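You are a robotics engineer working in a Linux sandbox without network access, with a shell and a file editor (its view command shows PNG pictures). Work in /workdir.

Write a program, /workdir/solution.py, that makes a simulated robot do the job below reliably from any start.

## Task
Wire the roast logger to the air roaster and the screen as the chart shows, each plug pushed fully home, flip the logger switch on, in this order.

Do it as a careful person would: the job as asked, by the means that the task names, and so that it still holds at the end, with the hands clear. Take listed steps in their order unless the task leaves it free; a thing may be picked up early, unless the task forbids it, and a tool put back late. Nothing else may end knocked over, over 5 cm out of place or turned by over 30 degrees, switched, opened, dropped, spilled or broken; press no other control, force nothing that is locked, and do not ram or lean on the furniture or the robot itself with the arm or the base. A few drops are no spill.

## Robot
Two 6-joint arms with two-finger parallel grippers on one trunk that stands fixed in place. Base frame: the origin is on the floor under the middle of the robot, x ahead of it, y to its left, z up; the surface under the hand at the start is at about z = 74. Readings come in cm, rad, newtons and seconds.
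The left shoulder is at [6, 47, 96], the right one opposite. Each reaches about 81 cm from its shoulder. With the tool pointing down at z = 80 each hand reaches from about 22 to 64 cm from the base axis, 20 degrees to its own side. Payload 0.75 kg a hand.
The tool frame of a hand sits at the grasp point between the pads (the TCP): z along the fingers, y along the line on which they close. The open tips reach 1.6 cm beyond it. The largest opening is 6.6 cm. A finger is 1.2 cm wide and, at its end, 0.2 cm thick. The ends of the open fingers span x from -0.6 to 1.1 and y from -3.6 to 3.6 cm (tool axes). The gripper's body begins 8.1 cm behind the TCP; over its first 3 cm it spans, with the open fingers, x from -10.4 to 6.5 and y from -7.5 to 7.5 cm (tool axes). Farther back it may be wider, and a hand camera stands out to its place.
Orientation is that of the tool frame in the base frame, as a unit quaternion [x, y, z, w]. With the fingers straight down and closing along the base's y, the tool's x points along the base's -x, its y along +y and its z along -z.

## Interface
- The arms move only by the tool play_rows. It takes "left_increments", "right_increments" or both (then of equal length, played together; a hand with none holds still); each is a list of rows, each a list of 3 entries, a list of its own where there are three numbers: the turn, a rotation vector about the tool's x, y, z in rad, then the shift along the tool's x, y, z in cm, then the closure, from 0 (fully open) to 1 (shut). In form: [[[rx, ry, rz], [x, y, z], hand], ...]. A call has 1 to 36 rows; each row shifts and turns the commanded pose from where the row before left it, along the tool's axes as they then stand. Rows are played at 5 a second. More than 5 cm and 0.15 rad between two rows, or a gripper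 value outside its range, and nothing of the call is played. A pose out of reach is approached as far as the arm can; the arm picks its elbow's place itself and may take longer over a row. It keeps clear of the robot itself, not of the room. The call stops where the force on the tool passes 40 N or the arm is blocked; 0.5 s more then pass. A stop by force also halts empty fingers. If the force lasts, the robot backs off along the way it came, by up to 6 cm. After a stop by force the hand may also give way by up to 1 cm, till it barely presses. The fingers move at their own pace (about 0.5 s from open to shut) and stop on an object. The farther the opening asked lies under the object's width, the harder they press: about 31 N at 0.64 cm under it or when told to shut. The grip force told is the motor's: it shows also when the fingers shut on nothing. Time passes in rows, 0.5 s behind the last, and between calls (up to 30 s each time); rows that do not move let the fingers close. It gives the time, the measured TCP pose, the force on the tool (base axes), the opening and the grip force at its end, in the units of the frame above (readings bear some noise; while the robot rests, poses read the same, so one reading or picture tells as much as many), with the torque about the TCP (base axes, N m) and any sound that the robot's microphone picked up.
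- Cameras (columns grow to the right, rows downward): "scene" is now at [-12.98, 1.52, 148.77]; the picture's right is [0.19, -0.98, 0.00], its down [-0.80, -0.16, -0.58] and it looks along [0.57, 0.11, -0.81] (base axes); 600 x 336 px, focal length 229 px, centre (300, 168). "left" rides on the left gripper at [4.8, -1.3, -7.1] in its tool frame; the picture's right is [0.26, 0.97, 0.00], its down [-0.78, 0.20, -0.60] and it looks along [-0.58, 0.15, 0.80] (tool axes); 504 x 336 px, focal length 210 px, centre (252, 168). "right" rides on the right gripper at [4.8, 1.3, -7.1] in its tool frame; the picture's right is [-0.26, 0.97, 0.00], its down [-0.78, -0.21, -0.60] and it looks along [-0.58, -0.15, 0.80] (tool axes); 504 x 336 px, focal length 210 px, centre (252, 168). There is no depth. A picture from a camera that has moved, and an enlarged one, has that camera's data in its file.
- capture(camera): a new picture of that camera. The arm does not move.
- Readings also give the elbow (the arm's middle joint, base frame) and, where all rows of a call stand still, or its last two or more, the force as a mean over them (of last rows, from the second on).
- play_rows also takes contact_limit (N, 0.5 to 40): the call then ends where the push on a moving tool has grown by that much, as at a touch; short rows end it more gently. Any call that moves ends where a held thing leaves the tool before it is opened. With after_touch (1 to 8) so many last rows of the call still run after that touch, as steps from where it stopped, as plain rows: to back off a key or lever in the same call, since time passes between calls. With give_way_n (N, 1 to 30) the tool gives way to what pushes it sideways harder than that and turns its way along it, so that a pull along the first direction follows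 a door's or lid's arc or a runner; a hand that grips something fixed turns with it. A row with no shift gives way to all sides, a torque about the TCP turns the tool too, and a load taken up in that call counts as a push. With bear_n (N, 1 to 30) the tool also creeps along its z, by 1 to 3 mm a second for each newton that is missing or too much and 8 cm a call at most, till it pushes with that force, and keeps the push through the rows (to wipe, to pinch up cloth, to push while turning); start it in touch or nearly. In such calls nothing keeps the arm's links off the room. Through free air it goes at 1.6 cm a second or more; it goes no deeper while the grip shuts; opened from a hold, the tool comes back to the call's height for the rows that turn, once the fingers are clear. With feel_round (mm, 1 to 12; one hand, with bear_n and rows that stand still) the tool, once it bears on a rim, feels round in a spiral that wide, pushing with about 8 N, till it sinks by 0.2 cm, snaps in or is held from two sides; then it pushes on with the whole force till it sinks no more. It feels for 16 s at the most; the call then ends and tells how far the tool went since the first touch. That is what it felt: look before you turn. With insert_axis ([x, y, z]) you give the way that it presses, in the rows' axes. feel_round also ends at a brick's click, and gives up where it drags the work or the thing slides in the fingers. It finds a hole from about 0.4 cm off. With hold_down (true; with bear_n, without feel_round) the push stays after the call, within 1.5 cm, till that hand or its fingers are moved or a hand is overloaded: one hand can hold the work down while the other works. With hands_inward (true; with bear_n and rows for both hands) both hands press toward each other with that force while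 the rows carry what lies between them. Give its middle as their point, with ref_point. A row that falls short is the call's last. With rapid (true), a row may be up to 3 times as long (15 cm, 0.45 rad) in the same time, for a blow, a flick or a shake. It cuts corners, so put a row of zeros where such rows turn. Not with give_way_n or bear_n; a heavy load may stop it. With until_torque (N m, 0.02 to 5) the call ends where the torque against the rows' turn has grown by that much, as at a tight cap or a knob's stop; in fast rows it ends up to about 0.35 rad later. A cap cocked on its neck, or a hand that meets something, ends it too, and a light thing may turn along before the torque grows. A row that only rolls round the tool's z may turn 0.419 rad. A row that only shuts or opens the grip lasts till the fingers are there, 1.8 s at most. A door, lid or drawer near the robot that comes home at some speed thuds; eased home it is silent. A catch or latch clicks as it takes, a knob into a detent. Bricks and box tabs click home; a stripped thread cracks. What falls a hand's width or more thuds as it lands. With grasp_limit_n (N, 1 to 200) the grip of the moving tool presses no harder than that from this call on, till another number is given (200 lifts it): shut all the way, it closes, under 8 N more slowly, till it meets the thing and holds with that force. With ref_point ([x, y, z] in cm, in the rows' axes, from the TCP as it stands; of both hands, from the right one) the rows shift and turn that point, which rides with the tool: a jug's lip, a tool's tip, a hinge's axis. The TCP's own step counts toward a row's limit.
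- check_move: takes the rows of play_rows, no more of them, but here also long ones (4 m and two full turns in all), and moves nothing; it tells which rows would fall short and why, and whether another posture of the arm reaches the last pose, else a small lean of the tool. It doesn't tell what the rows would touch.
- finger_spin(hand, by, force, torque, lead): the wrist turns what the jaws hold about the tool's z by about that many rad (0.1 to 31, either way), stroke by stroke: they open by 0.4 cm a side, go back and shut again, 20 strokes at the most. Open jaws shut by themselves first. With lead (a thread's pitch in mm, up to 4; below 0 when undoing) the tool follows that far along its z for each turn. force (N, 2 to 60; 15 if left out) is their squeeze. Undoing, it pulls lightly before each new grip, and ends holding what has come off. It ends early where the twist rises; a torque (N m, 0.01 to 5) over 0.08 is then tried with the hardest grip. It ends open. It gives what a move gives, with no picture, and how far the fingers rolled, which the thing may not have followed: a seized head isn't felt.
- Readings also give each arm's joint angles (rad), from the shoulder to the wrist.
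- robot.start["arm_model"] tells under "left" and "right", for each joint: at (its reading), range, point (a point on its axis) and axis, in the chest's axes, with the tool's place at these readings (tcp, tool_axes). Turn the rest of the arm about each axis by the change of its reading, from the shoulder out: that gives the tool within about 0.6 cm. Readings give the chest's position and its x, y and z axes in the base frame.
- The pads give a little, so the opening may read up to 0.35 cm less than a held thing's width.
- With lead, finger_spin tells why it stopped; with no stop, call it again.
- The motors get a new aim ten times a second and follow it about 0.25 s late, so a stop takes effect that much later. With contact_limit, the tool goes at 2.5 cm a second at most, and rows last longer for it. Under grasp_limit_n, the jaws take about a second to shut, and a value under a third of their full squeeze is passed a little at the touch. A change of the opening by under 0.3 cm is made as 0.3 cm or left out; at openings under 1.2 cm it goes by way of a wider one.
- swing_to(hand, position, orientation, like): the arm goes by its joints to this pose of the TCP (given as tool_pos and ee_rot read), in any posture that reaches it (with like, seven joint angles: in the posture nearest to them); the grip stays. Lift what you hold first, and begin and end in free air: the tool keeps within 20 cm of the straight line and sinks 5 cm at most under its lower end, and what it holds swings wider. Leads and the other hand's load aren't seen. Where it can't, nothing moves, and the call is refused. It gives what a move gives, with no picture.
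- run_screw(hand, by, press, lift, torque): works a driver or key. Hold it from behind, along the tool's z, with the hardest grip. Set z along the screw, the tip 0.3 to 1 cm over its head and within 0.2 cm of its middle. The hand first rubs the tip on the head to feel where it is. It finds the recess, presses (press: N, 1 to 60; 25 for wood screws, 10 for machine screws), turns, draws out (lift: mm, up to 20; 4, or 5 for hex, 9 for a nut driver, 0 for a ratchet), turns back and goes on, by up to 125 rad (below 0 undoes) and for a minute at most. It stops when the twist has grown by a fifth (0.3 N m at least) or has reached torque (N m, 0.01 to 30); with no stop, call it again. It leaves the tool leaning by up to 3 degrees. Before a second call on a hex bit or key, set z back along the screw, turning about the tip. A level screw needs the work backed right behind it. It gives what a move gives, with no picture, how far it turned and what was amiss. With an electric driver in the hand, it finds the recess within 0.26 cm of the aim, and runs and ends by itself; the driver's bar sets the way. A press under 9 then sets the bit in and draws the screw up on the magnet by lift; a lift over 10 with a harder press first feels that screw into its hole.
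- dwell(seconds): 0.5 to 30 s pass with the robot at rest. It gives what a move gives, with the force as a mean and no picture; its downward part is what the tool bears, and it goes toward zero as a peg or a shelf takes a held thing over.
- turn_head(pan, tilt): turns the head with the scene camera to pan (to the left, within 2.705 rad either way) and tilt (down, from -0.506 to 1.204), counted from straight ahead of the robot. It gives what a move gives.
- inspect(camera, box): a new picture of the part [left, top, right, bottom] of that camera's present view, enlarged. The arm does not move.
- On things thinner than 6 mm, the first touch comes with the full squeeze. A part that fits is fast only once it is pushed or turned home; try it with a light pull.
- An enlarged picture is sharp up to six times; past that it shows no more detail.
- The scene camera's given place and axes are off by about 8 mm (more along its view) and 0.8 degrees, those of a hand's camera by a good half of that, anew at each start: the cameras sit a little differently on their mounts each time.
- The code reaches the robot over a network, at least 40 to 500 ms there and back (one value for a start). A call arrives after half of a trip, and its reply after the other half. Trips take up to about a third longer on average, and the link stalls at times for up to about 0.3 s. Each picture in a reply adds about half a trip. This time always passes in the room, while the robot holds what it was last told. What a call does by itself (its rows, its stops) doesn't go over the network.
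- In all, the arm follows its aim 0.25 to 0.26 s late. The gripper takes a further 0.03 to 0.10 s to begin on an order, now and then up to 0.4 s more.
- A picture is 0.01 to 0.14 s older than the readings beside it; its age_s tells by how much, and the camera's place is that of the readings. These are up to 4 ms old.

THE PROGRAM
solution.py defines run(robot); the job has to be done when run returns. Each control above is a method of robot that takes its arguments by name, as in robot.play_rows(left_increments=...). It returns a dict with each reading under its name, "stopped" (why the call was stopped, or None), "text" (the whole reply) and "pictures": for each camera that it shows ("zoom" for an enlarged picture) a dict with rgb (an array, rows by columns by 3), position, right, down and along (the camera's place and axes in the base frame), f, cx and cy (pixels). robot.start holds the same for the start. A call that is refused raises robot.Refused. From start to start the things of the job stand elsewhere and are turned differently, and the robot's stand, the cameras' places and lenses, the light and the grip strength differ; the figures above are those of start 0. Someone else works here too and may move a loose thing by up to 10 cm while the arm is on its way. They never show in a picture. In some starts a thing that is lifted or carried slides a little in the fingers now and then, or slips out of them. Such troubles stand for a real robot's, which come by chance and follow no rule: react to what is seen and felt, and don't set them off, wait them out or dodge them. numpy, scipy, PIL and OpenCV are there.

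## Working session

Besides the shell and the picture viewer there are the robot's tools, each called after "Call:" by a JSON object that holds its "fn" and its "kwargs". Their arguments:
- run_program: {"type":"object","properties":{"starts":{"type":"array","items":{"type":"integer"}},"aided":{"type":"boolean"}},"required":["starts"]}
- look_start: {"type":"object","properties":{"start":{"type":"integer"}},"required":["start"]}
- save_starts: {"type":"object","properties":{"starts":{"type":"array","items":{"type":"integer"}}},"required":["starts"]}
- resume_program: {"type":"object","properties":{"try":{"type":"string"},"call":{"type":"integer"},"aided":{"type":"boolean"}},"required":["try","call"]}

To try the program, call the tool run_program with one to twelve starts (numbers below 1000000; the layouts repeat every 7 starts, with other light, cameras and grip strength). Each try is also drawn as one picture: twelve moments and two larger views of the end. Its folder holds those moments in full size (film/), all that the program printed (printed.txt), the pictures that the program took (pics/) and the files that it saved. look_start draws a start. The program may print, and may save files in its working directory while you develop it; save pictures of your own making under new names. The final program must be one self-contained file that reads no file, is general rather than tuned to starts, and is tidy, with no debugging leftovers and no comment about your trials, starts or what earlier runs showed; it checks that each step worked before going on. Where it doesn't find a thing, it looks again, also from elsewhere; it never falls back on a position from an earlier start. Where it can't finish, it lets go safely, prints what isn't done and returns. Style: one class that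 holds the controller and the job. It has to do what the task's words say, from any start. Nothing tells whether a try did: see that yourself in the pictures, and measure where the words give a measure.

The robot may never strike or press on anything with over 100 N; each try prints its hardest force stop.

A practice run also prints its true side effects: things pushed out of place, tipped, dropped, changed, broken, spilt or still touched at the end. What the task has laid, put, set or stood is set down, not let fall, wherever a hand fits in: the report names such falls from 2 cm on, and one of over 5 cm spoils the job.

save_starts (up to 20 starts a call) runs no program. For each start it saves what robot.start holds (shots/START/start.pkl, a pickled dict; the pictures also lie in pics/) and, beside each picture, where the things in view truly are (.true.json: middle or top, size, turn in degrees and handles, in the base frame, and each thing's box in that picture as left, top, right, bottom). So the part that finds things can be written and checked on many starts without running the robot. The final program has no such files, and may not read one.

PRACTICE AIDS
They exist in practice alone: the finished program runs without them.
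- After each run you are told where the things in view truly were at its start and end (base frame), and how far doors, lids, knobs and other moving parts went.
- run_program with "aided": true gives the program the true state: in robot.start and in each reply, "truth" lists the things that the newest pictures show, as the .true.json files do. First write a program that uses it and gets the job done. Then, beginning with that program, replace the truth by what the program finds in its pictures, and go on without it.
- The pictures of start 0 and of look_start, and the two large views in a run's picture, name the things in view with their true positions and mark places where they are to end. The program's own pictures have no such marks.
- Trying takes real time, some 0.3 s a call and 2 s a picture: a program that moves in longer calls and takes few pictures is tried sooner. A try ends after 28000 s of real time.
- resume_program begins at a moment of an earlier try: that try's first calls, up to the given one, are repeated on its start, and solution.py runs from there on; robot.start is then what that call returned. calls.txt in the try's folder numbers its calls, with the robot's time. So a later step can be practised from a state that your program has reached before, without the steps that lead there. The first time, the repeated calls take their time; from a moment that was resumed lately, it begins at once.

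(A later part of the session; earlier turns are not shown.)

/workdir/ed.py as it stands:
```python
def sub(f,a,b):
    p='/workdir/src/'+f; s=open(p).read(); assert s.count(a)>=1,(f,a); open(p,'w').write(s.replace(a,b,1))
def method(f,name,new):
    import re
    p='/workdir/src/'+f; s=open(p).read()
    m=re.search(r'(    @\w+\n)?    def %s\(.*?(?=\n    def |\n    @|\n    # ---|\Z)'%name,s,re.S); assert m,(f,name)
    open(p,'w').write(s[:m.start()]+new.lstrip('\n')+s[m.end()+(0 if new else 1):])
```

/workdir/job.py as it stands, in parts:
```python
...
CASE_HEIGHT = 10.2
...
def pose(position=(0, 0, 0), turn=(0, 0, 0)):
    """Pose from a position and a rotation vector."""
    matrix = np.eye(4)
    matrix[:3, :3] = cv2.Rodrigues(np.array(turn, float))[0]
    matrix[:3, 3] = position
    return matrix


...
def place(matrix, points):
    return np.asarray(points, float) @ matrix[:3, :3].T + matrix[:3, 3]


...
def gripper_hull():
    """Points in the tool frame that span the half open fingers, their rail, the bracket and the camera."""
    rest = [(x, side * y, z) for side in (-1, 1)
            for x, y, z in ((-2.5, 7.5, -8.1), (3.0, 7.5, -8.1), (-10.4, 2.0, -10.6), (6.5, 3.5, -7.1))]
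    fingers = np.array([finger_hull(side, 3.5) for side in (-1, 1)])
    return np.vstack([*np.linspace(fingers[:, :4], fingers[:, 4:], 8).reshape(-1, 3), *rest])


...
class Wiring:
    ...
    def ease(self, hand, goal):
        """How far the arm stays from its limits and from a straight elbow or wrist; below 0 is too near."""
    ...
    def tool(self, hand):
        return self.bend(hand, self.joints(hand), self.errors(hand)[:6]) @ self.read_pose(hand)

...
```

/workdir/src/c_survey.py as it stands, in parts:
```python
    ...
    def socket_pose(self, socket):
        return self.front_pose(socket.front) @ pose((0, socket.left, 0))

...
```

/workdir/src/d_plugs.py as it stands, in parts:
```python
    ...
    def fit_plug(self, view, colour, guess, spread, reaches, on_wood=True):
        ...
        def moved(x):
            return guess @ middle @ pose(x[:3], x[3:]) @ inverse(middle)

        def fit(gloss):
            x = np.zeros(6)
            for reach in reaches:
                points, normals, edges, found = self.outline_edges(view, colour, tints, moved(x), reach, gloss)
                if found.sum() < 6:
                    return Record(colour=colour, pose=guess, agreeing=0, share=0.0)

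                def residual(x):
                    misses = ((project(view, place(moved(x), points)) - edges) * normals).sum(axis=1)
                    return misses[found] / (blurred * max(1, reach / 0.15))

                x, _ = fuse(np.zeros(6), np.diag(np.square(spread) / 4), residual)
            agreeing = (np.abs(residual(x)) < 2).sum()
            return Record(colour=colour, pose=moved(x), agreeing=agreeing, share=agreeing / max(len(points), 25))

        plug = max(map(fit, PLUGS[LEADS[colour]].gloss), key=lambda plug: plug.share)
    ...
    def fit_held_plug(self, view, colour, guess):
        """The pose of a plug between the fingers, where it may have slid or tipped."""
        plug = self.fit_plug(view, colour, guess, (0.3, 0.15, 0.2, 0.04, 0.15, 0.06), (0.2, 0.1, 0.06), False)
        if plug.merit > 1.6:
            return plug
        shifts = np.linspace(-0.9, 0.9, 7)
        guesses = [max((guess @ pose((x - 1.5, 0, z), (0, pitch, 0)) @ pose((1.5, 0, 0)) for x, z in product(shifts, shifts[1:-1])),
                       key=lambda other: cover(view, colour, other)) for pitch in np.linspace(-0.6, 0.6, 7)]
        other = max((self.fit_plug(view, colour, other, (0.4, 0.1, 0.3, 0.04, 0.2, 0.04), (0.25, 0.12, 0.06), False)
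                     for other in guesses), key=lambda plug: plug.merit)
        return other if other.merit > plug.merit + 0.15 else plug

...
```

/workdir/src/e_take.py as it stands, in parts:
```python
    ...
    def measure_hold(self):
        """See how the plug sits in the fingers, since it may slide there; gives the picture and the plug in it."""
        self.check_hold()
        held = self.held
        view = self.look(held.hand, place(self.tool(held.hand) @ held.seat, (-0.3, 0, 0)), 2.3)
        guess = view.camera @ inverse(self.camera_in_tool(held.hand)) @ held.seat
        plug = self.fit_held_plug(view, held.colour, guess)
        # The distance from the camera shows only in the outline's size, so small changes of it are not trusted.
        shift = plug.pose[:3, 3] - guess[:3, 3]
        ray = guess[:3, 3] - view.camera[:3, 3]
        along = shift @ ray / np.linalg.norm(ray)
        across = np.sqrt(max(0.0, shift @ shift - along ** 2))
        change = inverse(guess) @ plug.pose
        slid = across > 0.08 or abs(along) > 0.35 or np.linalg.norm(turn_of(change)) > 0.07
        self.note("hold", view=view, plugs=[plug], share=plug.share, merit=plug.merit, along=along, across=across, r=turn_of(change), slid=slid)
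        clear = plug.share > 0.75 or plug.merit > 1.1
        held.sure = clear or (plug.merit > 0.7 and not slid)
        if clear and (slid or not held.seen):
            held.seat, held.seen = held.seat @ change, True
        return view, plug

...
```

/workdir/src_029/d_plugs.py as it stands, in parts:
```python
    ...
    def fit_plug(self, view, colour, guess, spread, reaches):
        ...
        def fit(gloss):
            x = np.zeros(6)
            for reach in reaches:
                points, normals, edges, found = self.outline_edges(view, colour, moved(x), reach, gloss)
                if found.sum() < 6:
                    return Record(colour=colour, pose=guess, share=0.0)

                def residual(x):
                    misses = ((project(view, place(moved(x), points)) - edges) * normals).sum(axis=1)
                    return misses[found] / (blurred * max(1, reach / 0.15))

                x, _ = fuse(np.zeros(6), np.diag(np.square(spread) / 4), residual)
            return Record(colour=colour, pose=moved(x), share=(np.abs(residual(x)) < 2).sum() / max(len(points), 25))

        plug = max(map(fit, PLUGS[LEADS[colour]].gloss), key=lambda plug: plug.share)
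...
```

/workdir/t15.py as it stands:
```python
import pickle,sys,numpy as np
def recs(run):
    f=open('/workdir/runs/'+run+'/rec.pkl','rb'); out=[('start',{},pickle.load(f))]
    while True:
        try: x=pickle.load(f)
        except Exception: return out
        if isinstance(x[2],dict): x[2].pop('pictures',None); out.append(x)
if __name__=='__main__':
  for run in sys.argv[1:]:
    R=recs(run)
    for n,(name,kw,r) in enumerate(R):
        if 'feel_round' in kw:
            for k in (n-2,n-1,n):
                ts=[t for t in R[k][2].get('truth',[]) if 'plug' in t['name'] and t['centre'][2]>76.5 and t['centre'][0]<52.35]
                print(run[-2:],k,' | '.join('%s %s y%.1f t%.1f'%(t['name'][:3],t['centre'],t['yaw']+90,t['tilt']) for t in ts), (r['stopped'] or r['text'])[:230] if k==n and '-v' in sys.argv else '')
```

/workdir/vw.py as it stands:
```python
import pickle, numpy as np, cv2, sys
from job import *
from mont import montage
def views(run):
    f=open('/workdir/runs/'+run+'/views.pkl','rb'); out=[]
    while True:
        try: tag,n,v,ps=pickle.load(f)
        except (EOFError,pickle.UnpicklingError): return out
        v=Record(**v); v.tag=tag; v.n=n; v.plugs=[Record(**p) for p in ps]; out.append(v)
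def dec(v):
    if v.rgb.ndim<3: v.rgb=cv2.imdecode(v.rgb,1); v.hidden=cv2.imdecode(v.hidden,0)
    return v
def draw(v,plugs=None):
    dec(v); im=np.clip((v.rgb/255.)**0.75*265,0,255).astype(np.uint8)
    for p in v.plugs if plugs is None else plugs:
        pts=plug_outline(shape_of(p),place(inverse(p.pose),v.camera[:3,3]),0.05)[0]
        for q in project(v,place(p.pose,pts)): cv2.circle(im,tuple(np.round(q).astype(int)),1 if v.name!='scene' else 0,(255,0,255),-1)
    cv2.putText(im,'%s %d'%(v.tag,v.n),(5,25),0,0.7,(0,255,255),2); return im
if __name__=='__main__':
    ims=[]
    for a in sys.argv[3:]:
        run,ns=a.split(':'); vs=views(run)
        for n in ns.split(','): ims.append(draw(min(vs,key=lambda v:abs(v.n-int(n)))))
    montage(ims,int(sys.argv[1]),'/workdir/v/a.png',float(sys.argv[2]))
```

```bash
cd /workdir && for s in 20 22 23 25; do echo == $s; grep -E "pushed|HEARD|entered|gap " runs/029_start$s/log.txt 2>/dev/null | cut -c1-150 | head -40; done | head -90; ls runs | tail -12; cat t8.py; cat t25.py; cat t30.py
```

```text
== 20
[70 123s] entered p=[-1.244 -0.076 -0.088]
[71 127s] pushed force=7 heard= p=[-0.901 -0.03  -0.032] f=[-9.8  1.4  0.9] why=
[72 127s] gap p=[-0.873 -0.023 -0.002] tip=[ 0.626 -0.026 -0.012] r=[ 0.017  0.007 -0.002] sure=True
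[73 132s] pushed force=11 heard= p=[-0.588 -0.025 -0.068] f=[-14.7   1.7   0.9] why=
[74 138s] pushed force=16 heard= p=[-0.347 -0.041 -0.055] f=[-23.8   4.8   0.1] why=
[75 138s] HEARD snap
[75 144s] pushed force=20 heard=snap p=[ 0.136 -0.039 -0.105] f=[-21.6  -0.1  -0.1] why=
[76 150s] pushed force=20 heard=snap p=[ 0.158 -0.038 -0.126] f=[-27.1   2.    5.2] why=
[77 153s] pushed force=0 heard=snap p=[ 0.129 -0.002 -0.09 ] f=[-9.6  3.7  5. ] why=
[103 206s] entered p=[-1.296 -0.018 -0.142]
[104 210s] pushed force=7 heard= p=[-0.973 -0.02  -0.037] f=[-9.6  1.4  0.1] why=
[105 210s] gap p=[-0.939 -0.024  0.006] tip=[ 0.561 -0.023 -0.002] r=[-0.007  0.005  0.   ] sure=True
[106 216s] pushed force=11 heard= p=[-0.56  -0.049 -0.035] f=[-8.4  0.6 -0.8] why=
[107 221s] pushed force=16 heard= p=[-0.343 -0.022 -0.044] f=[-20.5   2.5   0.7] why=
[108 221s] HEARD snap
[108 226s] pushed force=20 heard=snap p=[ 0.029 -0.033  0.007] f=[-21.4   1.8  -3. ] why=
[109 231s] pushed force=20 heard=snap p=[ 0.101 -0.082 -0.053] f=[-27.    2.2   4.2] why=
[110 234s] pushed force=0 heard=snap p=[ 0.085 -0.031 -0.026] f=[-10.2   3.9   4.7] why=
[140 293s] entered p=[-1.323 -0.059 -0.108]
[141 298s] pushed force=7 heard= p=[-0.832  0.059 -0.07 ] f=[-4.2 -1.3  1. ] why=
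[142 298s] gap p=[-0.82   0.032 -0.032] tip=[ 0.68   0.03  -0.032] r=[ 0.    -0.    -0.001] sure=True
[143 304s] pushed force=11 heard= p=[-0.533  0.019 -0.078] f=[-7.  -5.5  1. ] why=
[144 311s] pushed force=16 heard= p=[-0.161  0.001 -0.027] f=[-14.1  -4.8  -0.2] why=
[145 311s] HEARD snap
[145 314s] pushed force=20 heard=snap p=[0.046 0.064 0.045] f=[-3.7  5.1  1.8] why=): the arm was blocked; the commanded pose
[146 319s] pushed force=20 heard=snap p=[0.051 0.059 0.05 ] f=[-4.7  4.9  1.5] why=): the arm was blocked; the commanded pose
[147 321s] pushed force=0 heard=snap p=[0.053 0.056 0.045] f=[ 4.6 -9.5  2. ] why=
[196 426s] entered p=[-1.101 -0.026 -0.035]
[197 429s] pushed force=7 heard= p=[-0.954 -0.003 -0.026] f=[-10.2   1.4  -0.1] why=
[198 429s] gap p=[-0.954 -0.003 -0.026] tip=[ 0.445 -0.023 -0.022] r=[ 0.005 -0.003 -0.014] sure=True
[199 435s] pushed force=11 heard= p=[-0.647  0.009 -0.02 ] f=[-11.6  -0.2   0.3] why=
[200 441s] pushed force=16 heard= p=[-0.463 -0.02  -0.03 ] f=[-20.5   1.7   0. ] why=
[201 447s] pushed force=20 heard= p=[-0.32  -0.052 -0.031] f=[-20.9  -1.8   1. ] why=
[202 447s] HEARD snap
[202 453s] pushed force=23 heard=snap p=[-0.071 -0.061 -0.002] f=[-25.4   1.   -0.3] why=
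[203 458s] pushed force=20 heard=snap p=[-0.031 -0.074  0.   ] f=[-21.5   0.1   4.1] why=
[204 461s] pushed force=0 heard=snap p=[-0.042 -0.026  0.028] f=[-6.   2.9  4.3] why=
[234 527s] entered p=[-2.323 -0.056 -0.234]
[235 530s] pushed force=7 heard= p=[-2.342 -0.023 -0.187] f=[-14.6   5.6   3.1] why=
[236 530s] gap p=[-2.342 -0.023 -0.187] tip=[-0.943  0.01  -0.218] r=[0.02  0.022 0.023] sure=False
== 22
[72 128s] entered p=[-1.144  0.098 -0.151]
[73 132s] pushed force=7 heard= p=[-0.88   0.142 -0.153] f=[-3.8 -1.3 -2.3] why=
[74 132s] gap p=[-0.774  0.039 -0.039] tip=[ 0.726  0.055 -0.038] r=[-0.001 -0.     0.011] sure=True
[75 137s] pushed force=11 heard= p=[-0.569  0.128 -0.166] f=[-14.6   0.8  -1.1] why=
[76 142s] pushed force=16 heard= p=[-0.16  0.13 -0.15] f=[-14.4   0.5  -4. ] why=
[77 142s] HEARD snap
[77 148s] pushed force=20 heard=snap p=[ 0.017  0.165 -0.168] f=[-22.9   0.9   0.2] why=
[78 152s] pushed force=20 heard=snap p=[ 0.046  0.169 -0.177] f=[-24.1   0.7   3.7] why=
[79 155s] pushed force=0 heard=snap p=[ 0.01   0.179 -0.136] f=[-4.5  0.7  4.2] why=
[105 208s] entered p=[-1.125 -0.011 -0.034]
[106 212s] pushed force=7 heard= p=[-0.831 -0.08  -0.04 ] f=[-11.6  -4.    0.1] why=
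[107 212s] gap p=[-0.849 -0.023 -0.041] tip=[ 0.651 -0.024 -0.05 ] r=[-0.002  0.006 -0.001] sure=True
[108 218s] pushed force=11 heard= p=[-0.462 -0.076 -0.074] f=[-10.6   0.6   1.3] why=
[109 218s] HEARD snap
[109 225s] pushed force=16 heard=snap p=[ 0.024 -0.09  -0.07 ] f=[-11.1   5.7   0.4] why=
[110 230s] pushed force=20 heard=snap p=[ 0.054 -0.043 -0.043] f=[3.1 2.1 0.4] why=d): the arm was blocked; the commanded pos
[111 232s] pushed force=0 heard=snap p=[ 0.054 -0.043 -0.043] f=[-3.6 -2.   0.1] why=
[137 285s] entered p=[-1.02   0.071 -0.125]
[138 288s] pushed force=7 heard= p=[-0.656  0.109 -0.12 ] f=[-7.  -1.2  0.3] why=
[139 288s] gap p=[-0.601  0.005 -0.026] tip=[ 0.899 -0.016 -0.006] r=[-0.004 -0.013 -0.014] sure=True
[140 294s] pushed force=11 heard= p=[-0.416  0.099 -0.159] f=[-11.3  -0.4   1.8] why=
[141 294s] HEARD snap
[141 300s] pushed force=16 heard=snap p=[ 0.05   0.13  -0.075] f=[-16.   -0.2   0.5] why=
[142 306s] pushed force=20 heard=snap p=[ 0.118  0.046 -0.101] f=[-27.    1.7   6.1] why=
[143 308s] pushed force=0 heard=snap p=[ 0.089  0.068 -0.049] f=[-6.5  2.7  5.5] why=
[190 409s] entered p=[-1.063 -0.025 -0.097]
[191 414s] pushed force=7 heard= p=[-0.529 -0.086 -0.086] f=[-2.3  5.9  0.8] why=
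[192 414s] gap p=[-0.549 -0.016 -0.075] tip=[ 0.951 -0.018 -0.056] r=[-0.001 -0.013 -0.001] sure=True
[193 420s] pushed force=11 heard= p=[-0.42  -0.106 -0.115] f=[-21.2 -10.4   0.8] why=
[194 420s] HEARD snap
[194 426s] pushed force=16 heard=snap p=[ 0.015 -0.116 -0.083] f=[-17.4  -2.1   2.9] why=
[195 431s] pushed force=20 heard=snap p=[ 0.074 -0.025 -0.057] f=[5.8 8.5 2.6] why=d): the arm was blocked; the commanded pos
[196 433s] pushed force=0 heard=snap p=[ 0.073 -0.034 -0.058] f=[-6.5 -6.3  4.4] why=
[222 485s] entered p=[-1.31  -0.071 -0.021]
[223 490s] pushed force=7 heard= p=[-0.855  0.031  0.045] f=[-6.  -0.3  0.3] why=
[224 490s] gap p=[-0.885  0.     0.009] tip=[ 0.615  0.01  -0.002] r=[0.001 0.007 0.006] sure=True
[225 497s] pushed force=11 heard= p=[-0.469  0.071 -0.007] f=[-13.1   3.1   0.8] why=
[226 503s] pushed force=16 heard= p=[-0.163  0.031 -0.029] f=[-18.8   3.4   1.4] why=
[227 503s] HEARD snap
[227 507s] pushed force=20 heard=snap p=[0.097 0.099 0.066] f=[-4.9  5.8  2.5] why=): the arm was blocked; the commanded pose
== 23
[70 111s] entered p=[-1.133  0.025 -0.012]
[71 114s] pushed force=7 heard= p=[-0.744  0.003  0.02 ] f=[-11.5  -4.6  -0.6] why=
[72 114s] gap p=[-0.749  0.042  0.025] tip=[0.751 0.051 0.019] r=[-0.003  0.004  0.006] sure=True
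[73 120s] pushed force=11 heard= p=[-0.495 -0.018  0.007] f=[-19.7  -7.6   0.7] why=
[74 120s] HEARD snap
[74 126s] pushed force=16 heard=snap p=[-0.13  -0.035  0.037] f=[-20.9  -5.4  -3.2] why=
[75 133s] pushed force=20 heard=snap p=[ 0.04   0.016 -0.004] f=[-28.2  -5.9   2. ] why=
023_start17
024_start17
025_start17
026_start17
028_start18
029_start20
029_start21
029_start22
029_start23
029_start24
029_start25
029_start26
# order that the planner picks in each layout (static plugs)
import json,time,mkstate
from job import *
import pickle; w=Wiring.__new__(Wiring); vars(w).update(pickle.load(open("w16.pkl","rb")))
for s in range(7):
    t=json.load(open(f'shots/{s}/pics/000_scene.true.json'))['things']
    plugs=[Record(colour=x['name'].split()[0],pose=level(x['centre'],np.radians(x['yaw']+90))@pose((1.5,0,0))) for x in t if 'plug' in x['name']]
    for so in w.sockets: so.done=False
    out=[]; t0=time.time()
    while True:
        due=[so for so in w.sockets if not so.done and so.kind!='net']
        if not due: break
        m=w.best_move(w.possible_moves(plugs,due)); m.socket.done=True; plugs=[p for p in plugs if p is not m.plug]
        d=w.direct_way(m.plug,m.socket); out.append('%s%.0f>%.0f%s'%(m.plug.colour[:3],m.plug.pose[1,3],w.socket_pose(m.socket)[1,3],'*' if d.ease<=0 else '(%s%.0f,%.0f,%.2f)'%(d.hand[0],np.degrees(np.arcsin(d.grip[0,2])),np.degrees(turn_of(d.roll)[0]),d.ease)))
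    print(s,' '.join(out),'%.1fs'%(time.time()-t0))
# loose-plug detection against truth: usage t25.py colours runs...
import sys,time,os
from vw import *
from t15 import recs
np.set_printoptions(precision=1,suppress=True,linewidth=200)
w=Wiring.__new__(Wiring); vars(w).update(pickle.load(open('w18.pkl','rb')))
ims=[]; hit=miss=false=0; seen=set()
for run in sys.argv[2:]:
    tf='runs/%s/truth.pkl'%run
    if not os.path.exists(tf): pickle.dump([r[2].get('truth',[]) for r in recs(run)],open(tf,'wb'))
    T=pickle.load(open(tf,'rb'))
    for v in views(run):
        if v.tag not in('survey','hover'): continue
        for colour in sys.argv[1].split(','):
            ts=[t for t in T[v.n] if t['name']==colour+' plug' and not(t['centre'][2]>77.9 and t['centre'][0]>51.5)]
            dec(v); mid=on_plane(v,np.array(v.rgb.shape[1::-1])/2,level((0,0,74.6))); size=(34,44) if v.tag=='survey' else (9,9)
            if v.tag=='survey': mid=np.array([37,mid[1]])
            px=[project(v,t['centre']) for t in ts]
            ins=[t for t,p in zip(ts,px) if (np.abs(np.array(t['centre'][:2])-mid[:2])<np.array(size)/2-1.5).all() and (p>25).all() and (p<np.array(v.rgb.shape[1::-1])-25).all()]
            key=(run,v.tag,colour,round(mid[1]/20),str([np.round(t['centre']) for t in ins]))
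            if not ins or key in seen: continue
            seen.add(key); v.masks=colour_masks(v.rgb); ps=w.find_plugs(v,colour,mid,size); bad=False
            def same(p,t): return np.linalg.norm((middle_of(p)-t['centre'])[:2])<1.8 and abs(wrap(yaw_of(p.pose)-np.radians(t['yaw']+90)))<0.4
            for t in ins:
                if any(same(p,t) for p in ps): hit+=1
                else: miss+=1; bad=True; print('MISS',run,v.tag,v.n,colour,t['centre'],t['yaw']+90,t['tilt'])
            for p in ps:
                if not any(same(p,t) for t in ts): false+=1; bad=True; print('FALSE',run,v.tag,v.n,colour,middle_of(p),'%.0f'%np.degrees(yaw_of(p.pose)),'score %.2f share %.2f merit %.2f'%(p.score,p.share,p.merit))
            if bad: ims.append(draw(v,ps))
print('hit',hit,'miss',miss,'false',false)
if ims: montage(ims[:9],3,'/workdir/v/a.png',0.9)
from vw import *
for run in sys.argv[1:]:
  vs=views(run); last=None; out=[]
  for v in vs:
    if v.tag in('hover','hold') and v.plugs and (v.tag=='hover' or last!='hold'):
        dec(v); v.masks=colour_masks(v.rgb); p=v.plugs[0]
        r=cord_over(v,p,-4 if v.tag=='hover' else -2.4)
        out.append('%s%d%s:%s'%(v.tag[:3],v.n,p.colour[:3],'-' if r is None else '%.2f'%r))
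    last=v.tag
  print(run,' '.join(out))
```

```bash
cd /workdir && cat > /tmp/e.py <<'EOF'
from ed import *
# ---- 1 held plug
sub('d_plugs.py', "return Record(colour=colour, pose=guess, agreeing=0, share=0.0)", "return Record(colour=colour, pose=guess, share=0.0)")
sub('d_plugs.py', """            agreeing = (np.abs(residual(x)) < 2).sum()
            return Record(colour=colour, pose=moved(x), agreeing=agreeing, share=agreeing / max(len(points), 25))
""", """            return Record(colour=colour, pose=moved(x), share=(np.abs(residual(x)) < 2).sum() / max(len(points), 25))
""")
sub('d_plugs.py', """        if plug.merit > 1.6:
            return plug
""", """        if plug.merit > 1.6 or colour == "black":
            return plug
""")
sub('e_take.py', """        clear = plug.share > 0.75 or plug.merit > 1.1
        held.sure = clear or (plug.merit > 0.7 and not slid)
        if clear and (slid or not held.seen):
""", """        held.sure = plug.share > 0.45
        if (plug.share > 0.8 or plug.merit > 1.4) and (slid or not held.seen):
""")
# ---- 2 comfort
method('e_take.py', 'comfort', '''
    def comfort(self, hand, tool, margin=0.0):
        """How easily an arm brings the tool to a pose and draws it back; below 0 it cannot.

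        The gripper has to stay before the fronts, or a little behind them above the cases, by a margin."""
        points = place(tool, gripper_hull())
        room = np.where(points[:, 2] < self.table + CASE_HEIGHT + 0.5, 0.0, np.where(points[:, 1] > 0, 6.0, 5.0))
        mouths = np.array(sorted(self.socket_pose(socket)[1::-1, 3].tolist() for socket in self.sockets))
        if (points[:, 0] + margin > np.interp(points[:, 1], *mouths.T) + room).any():
            return -1.0
        plugged = [place(self.socket_pose(socket), (-2.2, 0, 0)) for socket in self.sockets if socket.done]
        if tool[2, 3] < self.table + 3.5 and any((np.abs(points - plug) < (2.4, 1.4, 0.9)).all(axis=1).any() for plug in plugged):
            return -1.0
        return min(self.ease(hand, tool), self.ease(hand, tool @ pose((0, 0, -7))))
''')
EOF
python3 /tmp/e.py; cat t37.py; cat t31.py; grep -E "^\[.*(hold)" runs/029_start2[0-5]/log.txt | sed -E 's/.*share=([0-9.]+) merit=([-0-9.]+).*/\1 \2/' | awk '{a[int($1*10)]++} END{for(k in a) print k, a[k]}' | sort -n
```

```text
from job import *
import pickle
np.set_printoptions(precision=2,suppress=True,linewidth=200)
w=Wiring.__new__(Wiring); vars(w).update(pickle.load(open('w21.pkl','rb')))
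print(w.errors('left')[:6], w.model['left'].limits.T, w.row_of_fronts,[w.front_pose(f)[:3,3] for f in w.fronts])
so=max(w.sockets,key=lambda s:w.socket_pose(s)[1,3])
p=Record(colour='green',pose=level((46.2,36.2,74.7),-0.61))
for lean in (0.05,0.18,0.29,0.42,0.55,0.66):
    t=w.socket_pose(so)@grip_on(p,lean); u=w.resting(p)@grip_on(p,lean)
    print(lean,'%.2f %.2f'%(w.comfort('left',t),w.ease('left',t)),w.solve('left',t),w.solve('left',t@pose((0,0,-7))),'%.2f'%w.comfort('left',u),w.solve('left',u))
import sys,re,glob
import numpy as np
def vec(s): return np.array([float(x) for x in s.split()])
for run in sys.argv[1:]:
    col=None; first=False
    for l in open('runs/%s/log.txt'%run):
        m=re.match(r'\[(\d+) \d+s\] (\w+)',l)
        if not m: continue
        n,tag=m.groups()
        if tag=='move': col=re.search(r'colour=(\w+)',l)[1][:3]; hand=re.search(r'hand=(\w)',l)[1]; to=float(re.search(r'to=(\S+)',l)[1]); lean=float(re.search(r'lean=(\S+)',l)[1]); pushed=False
        if tag=='pushed': pushed=True
        if tag=='hold':
            d=dict(re.findall(r'(\w+)=(\[.*?\]|\S+)',l)); r=vec(d['r'][1:-1])
            if float(d['across'])>0.2 or abs(r[1])>0.12 or abs(float(d['along']))>0.5:
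                print(run[-2:],n,col,hand,'lean%.2f'%lean,'P' if pushed else '-',d['share'],d['merit'],'al',d['along'],'ac',d['across'],'pitch',r[1])
3 3
4 2
5 9
6 10
7 15
8 59
9 125
10 231
```

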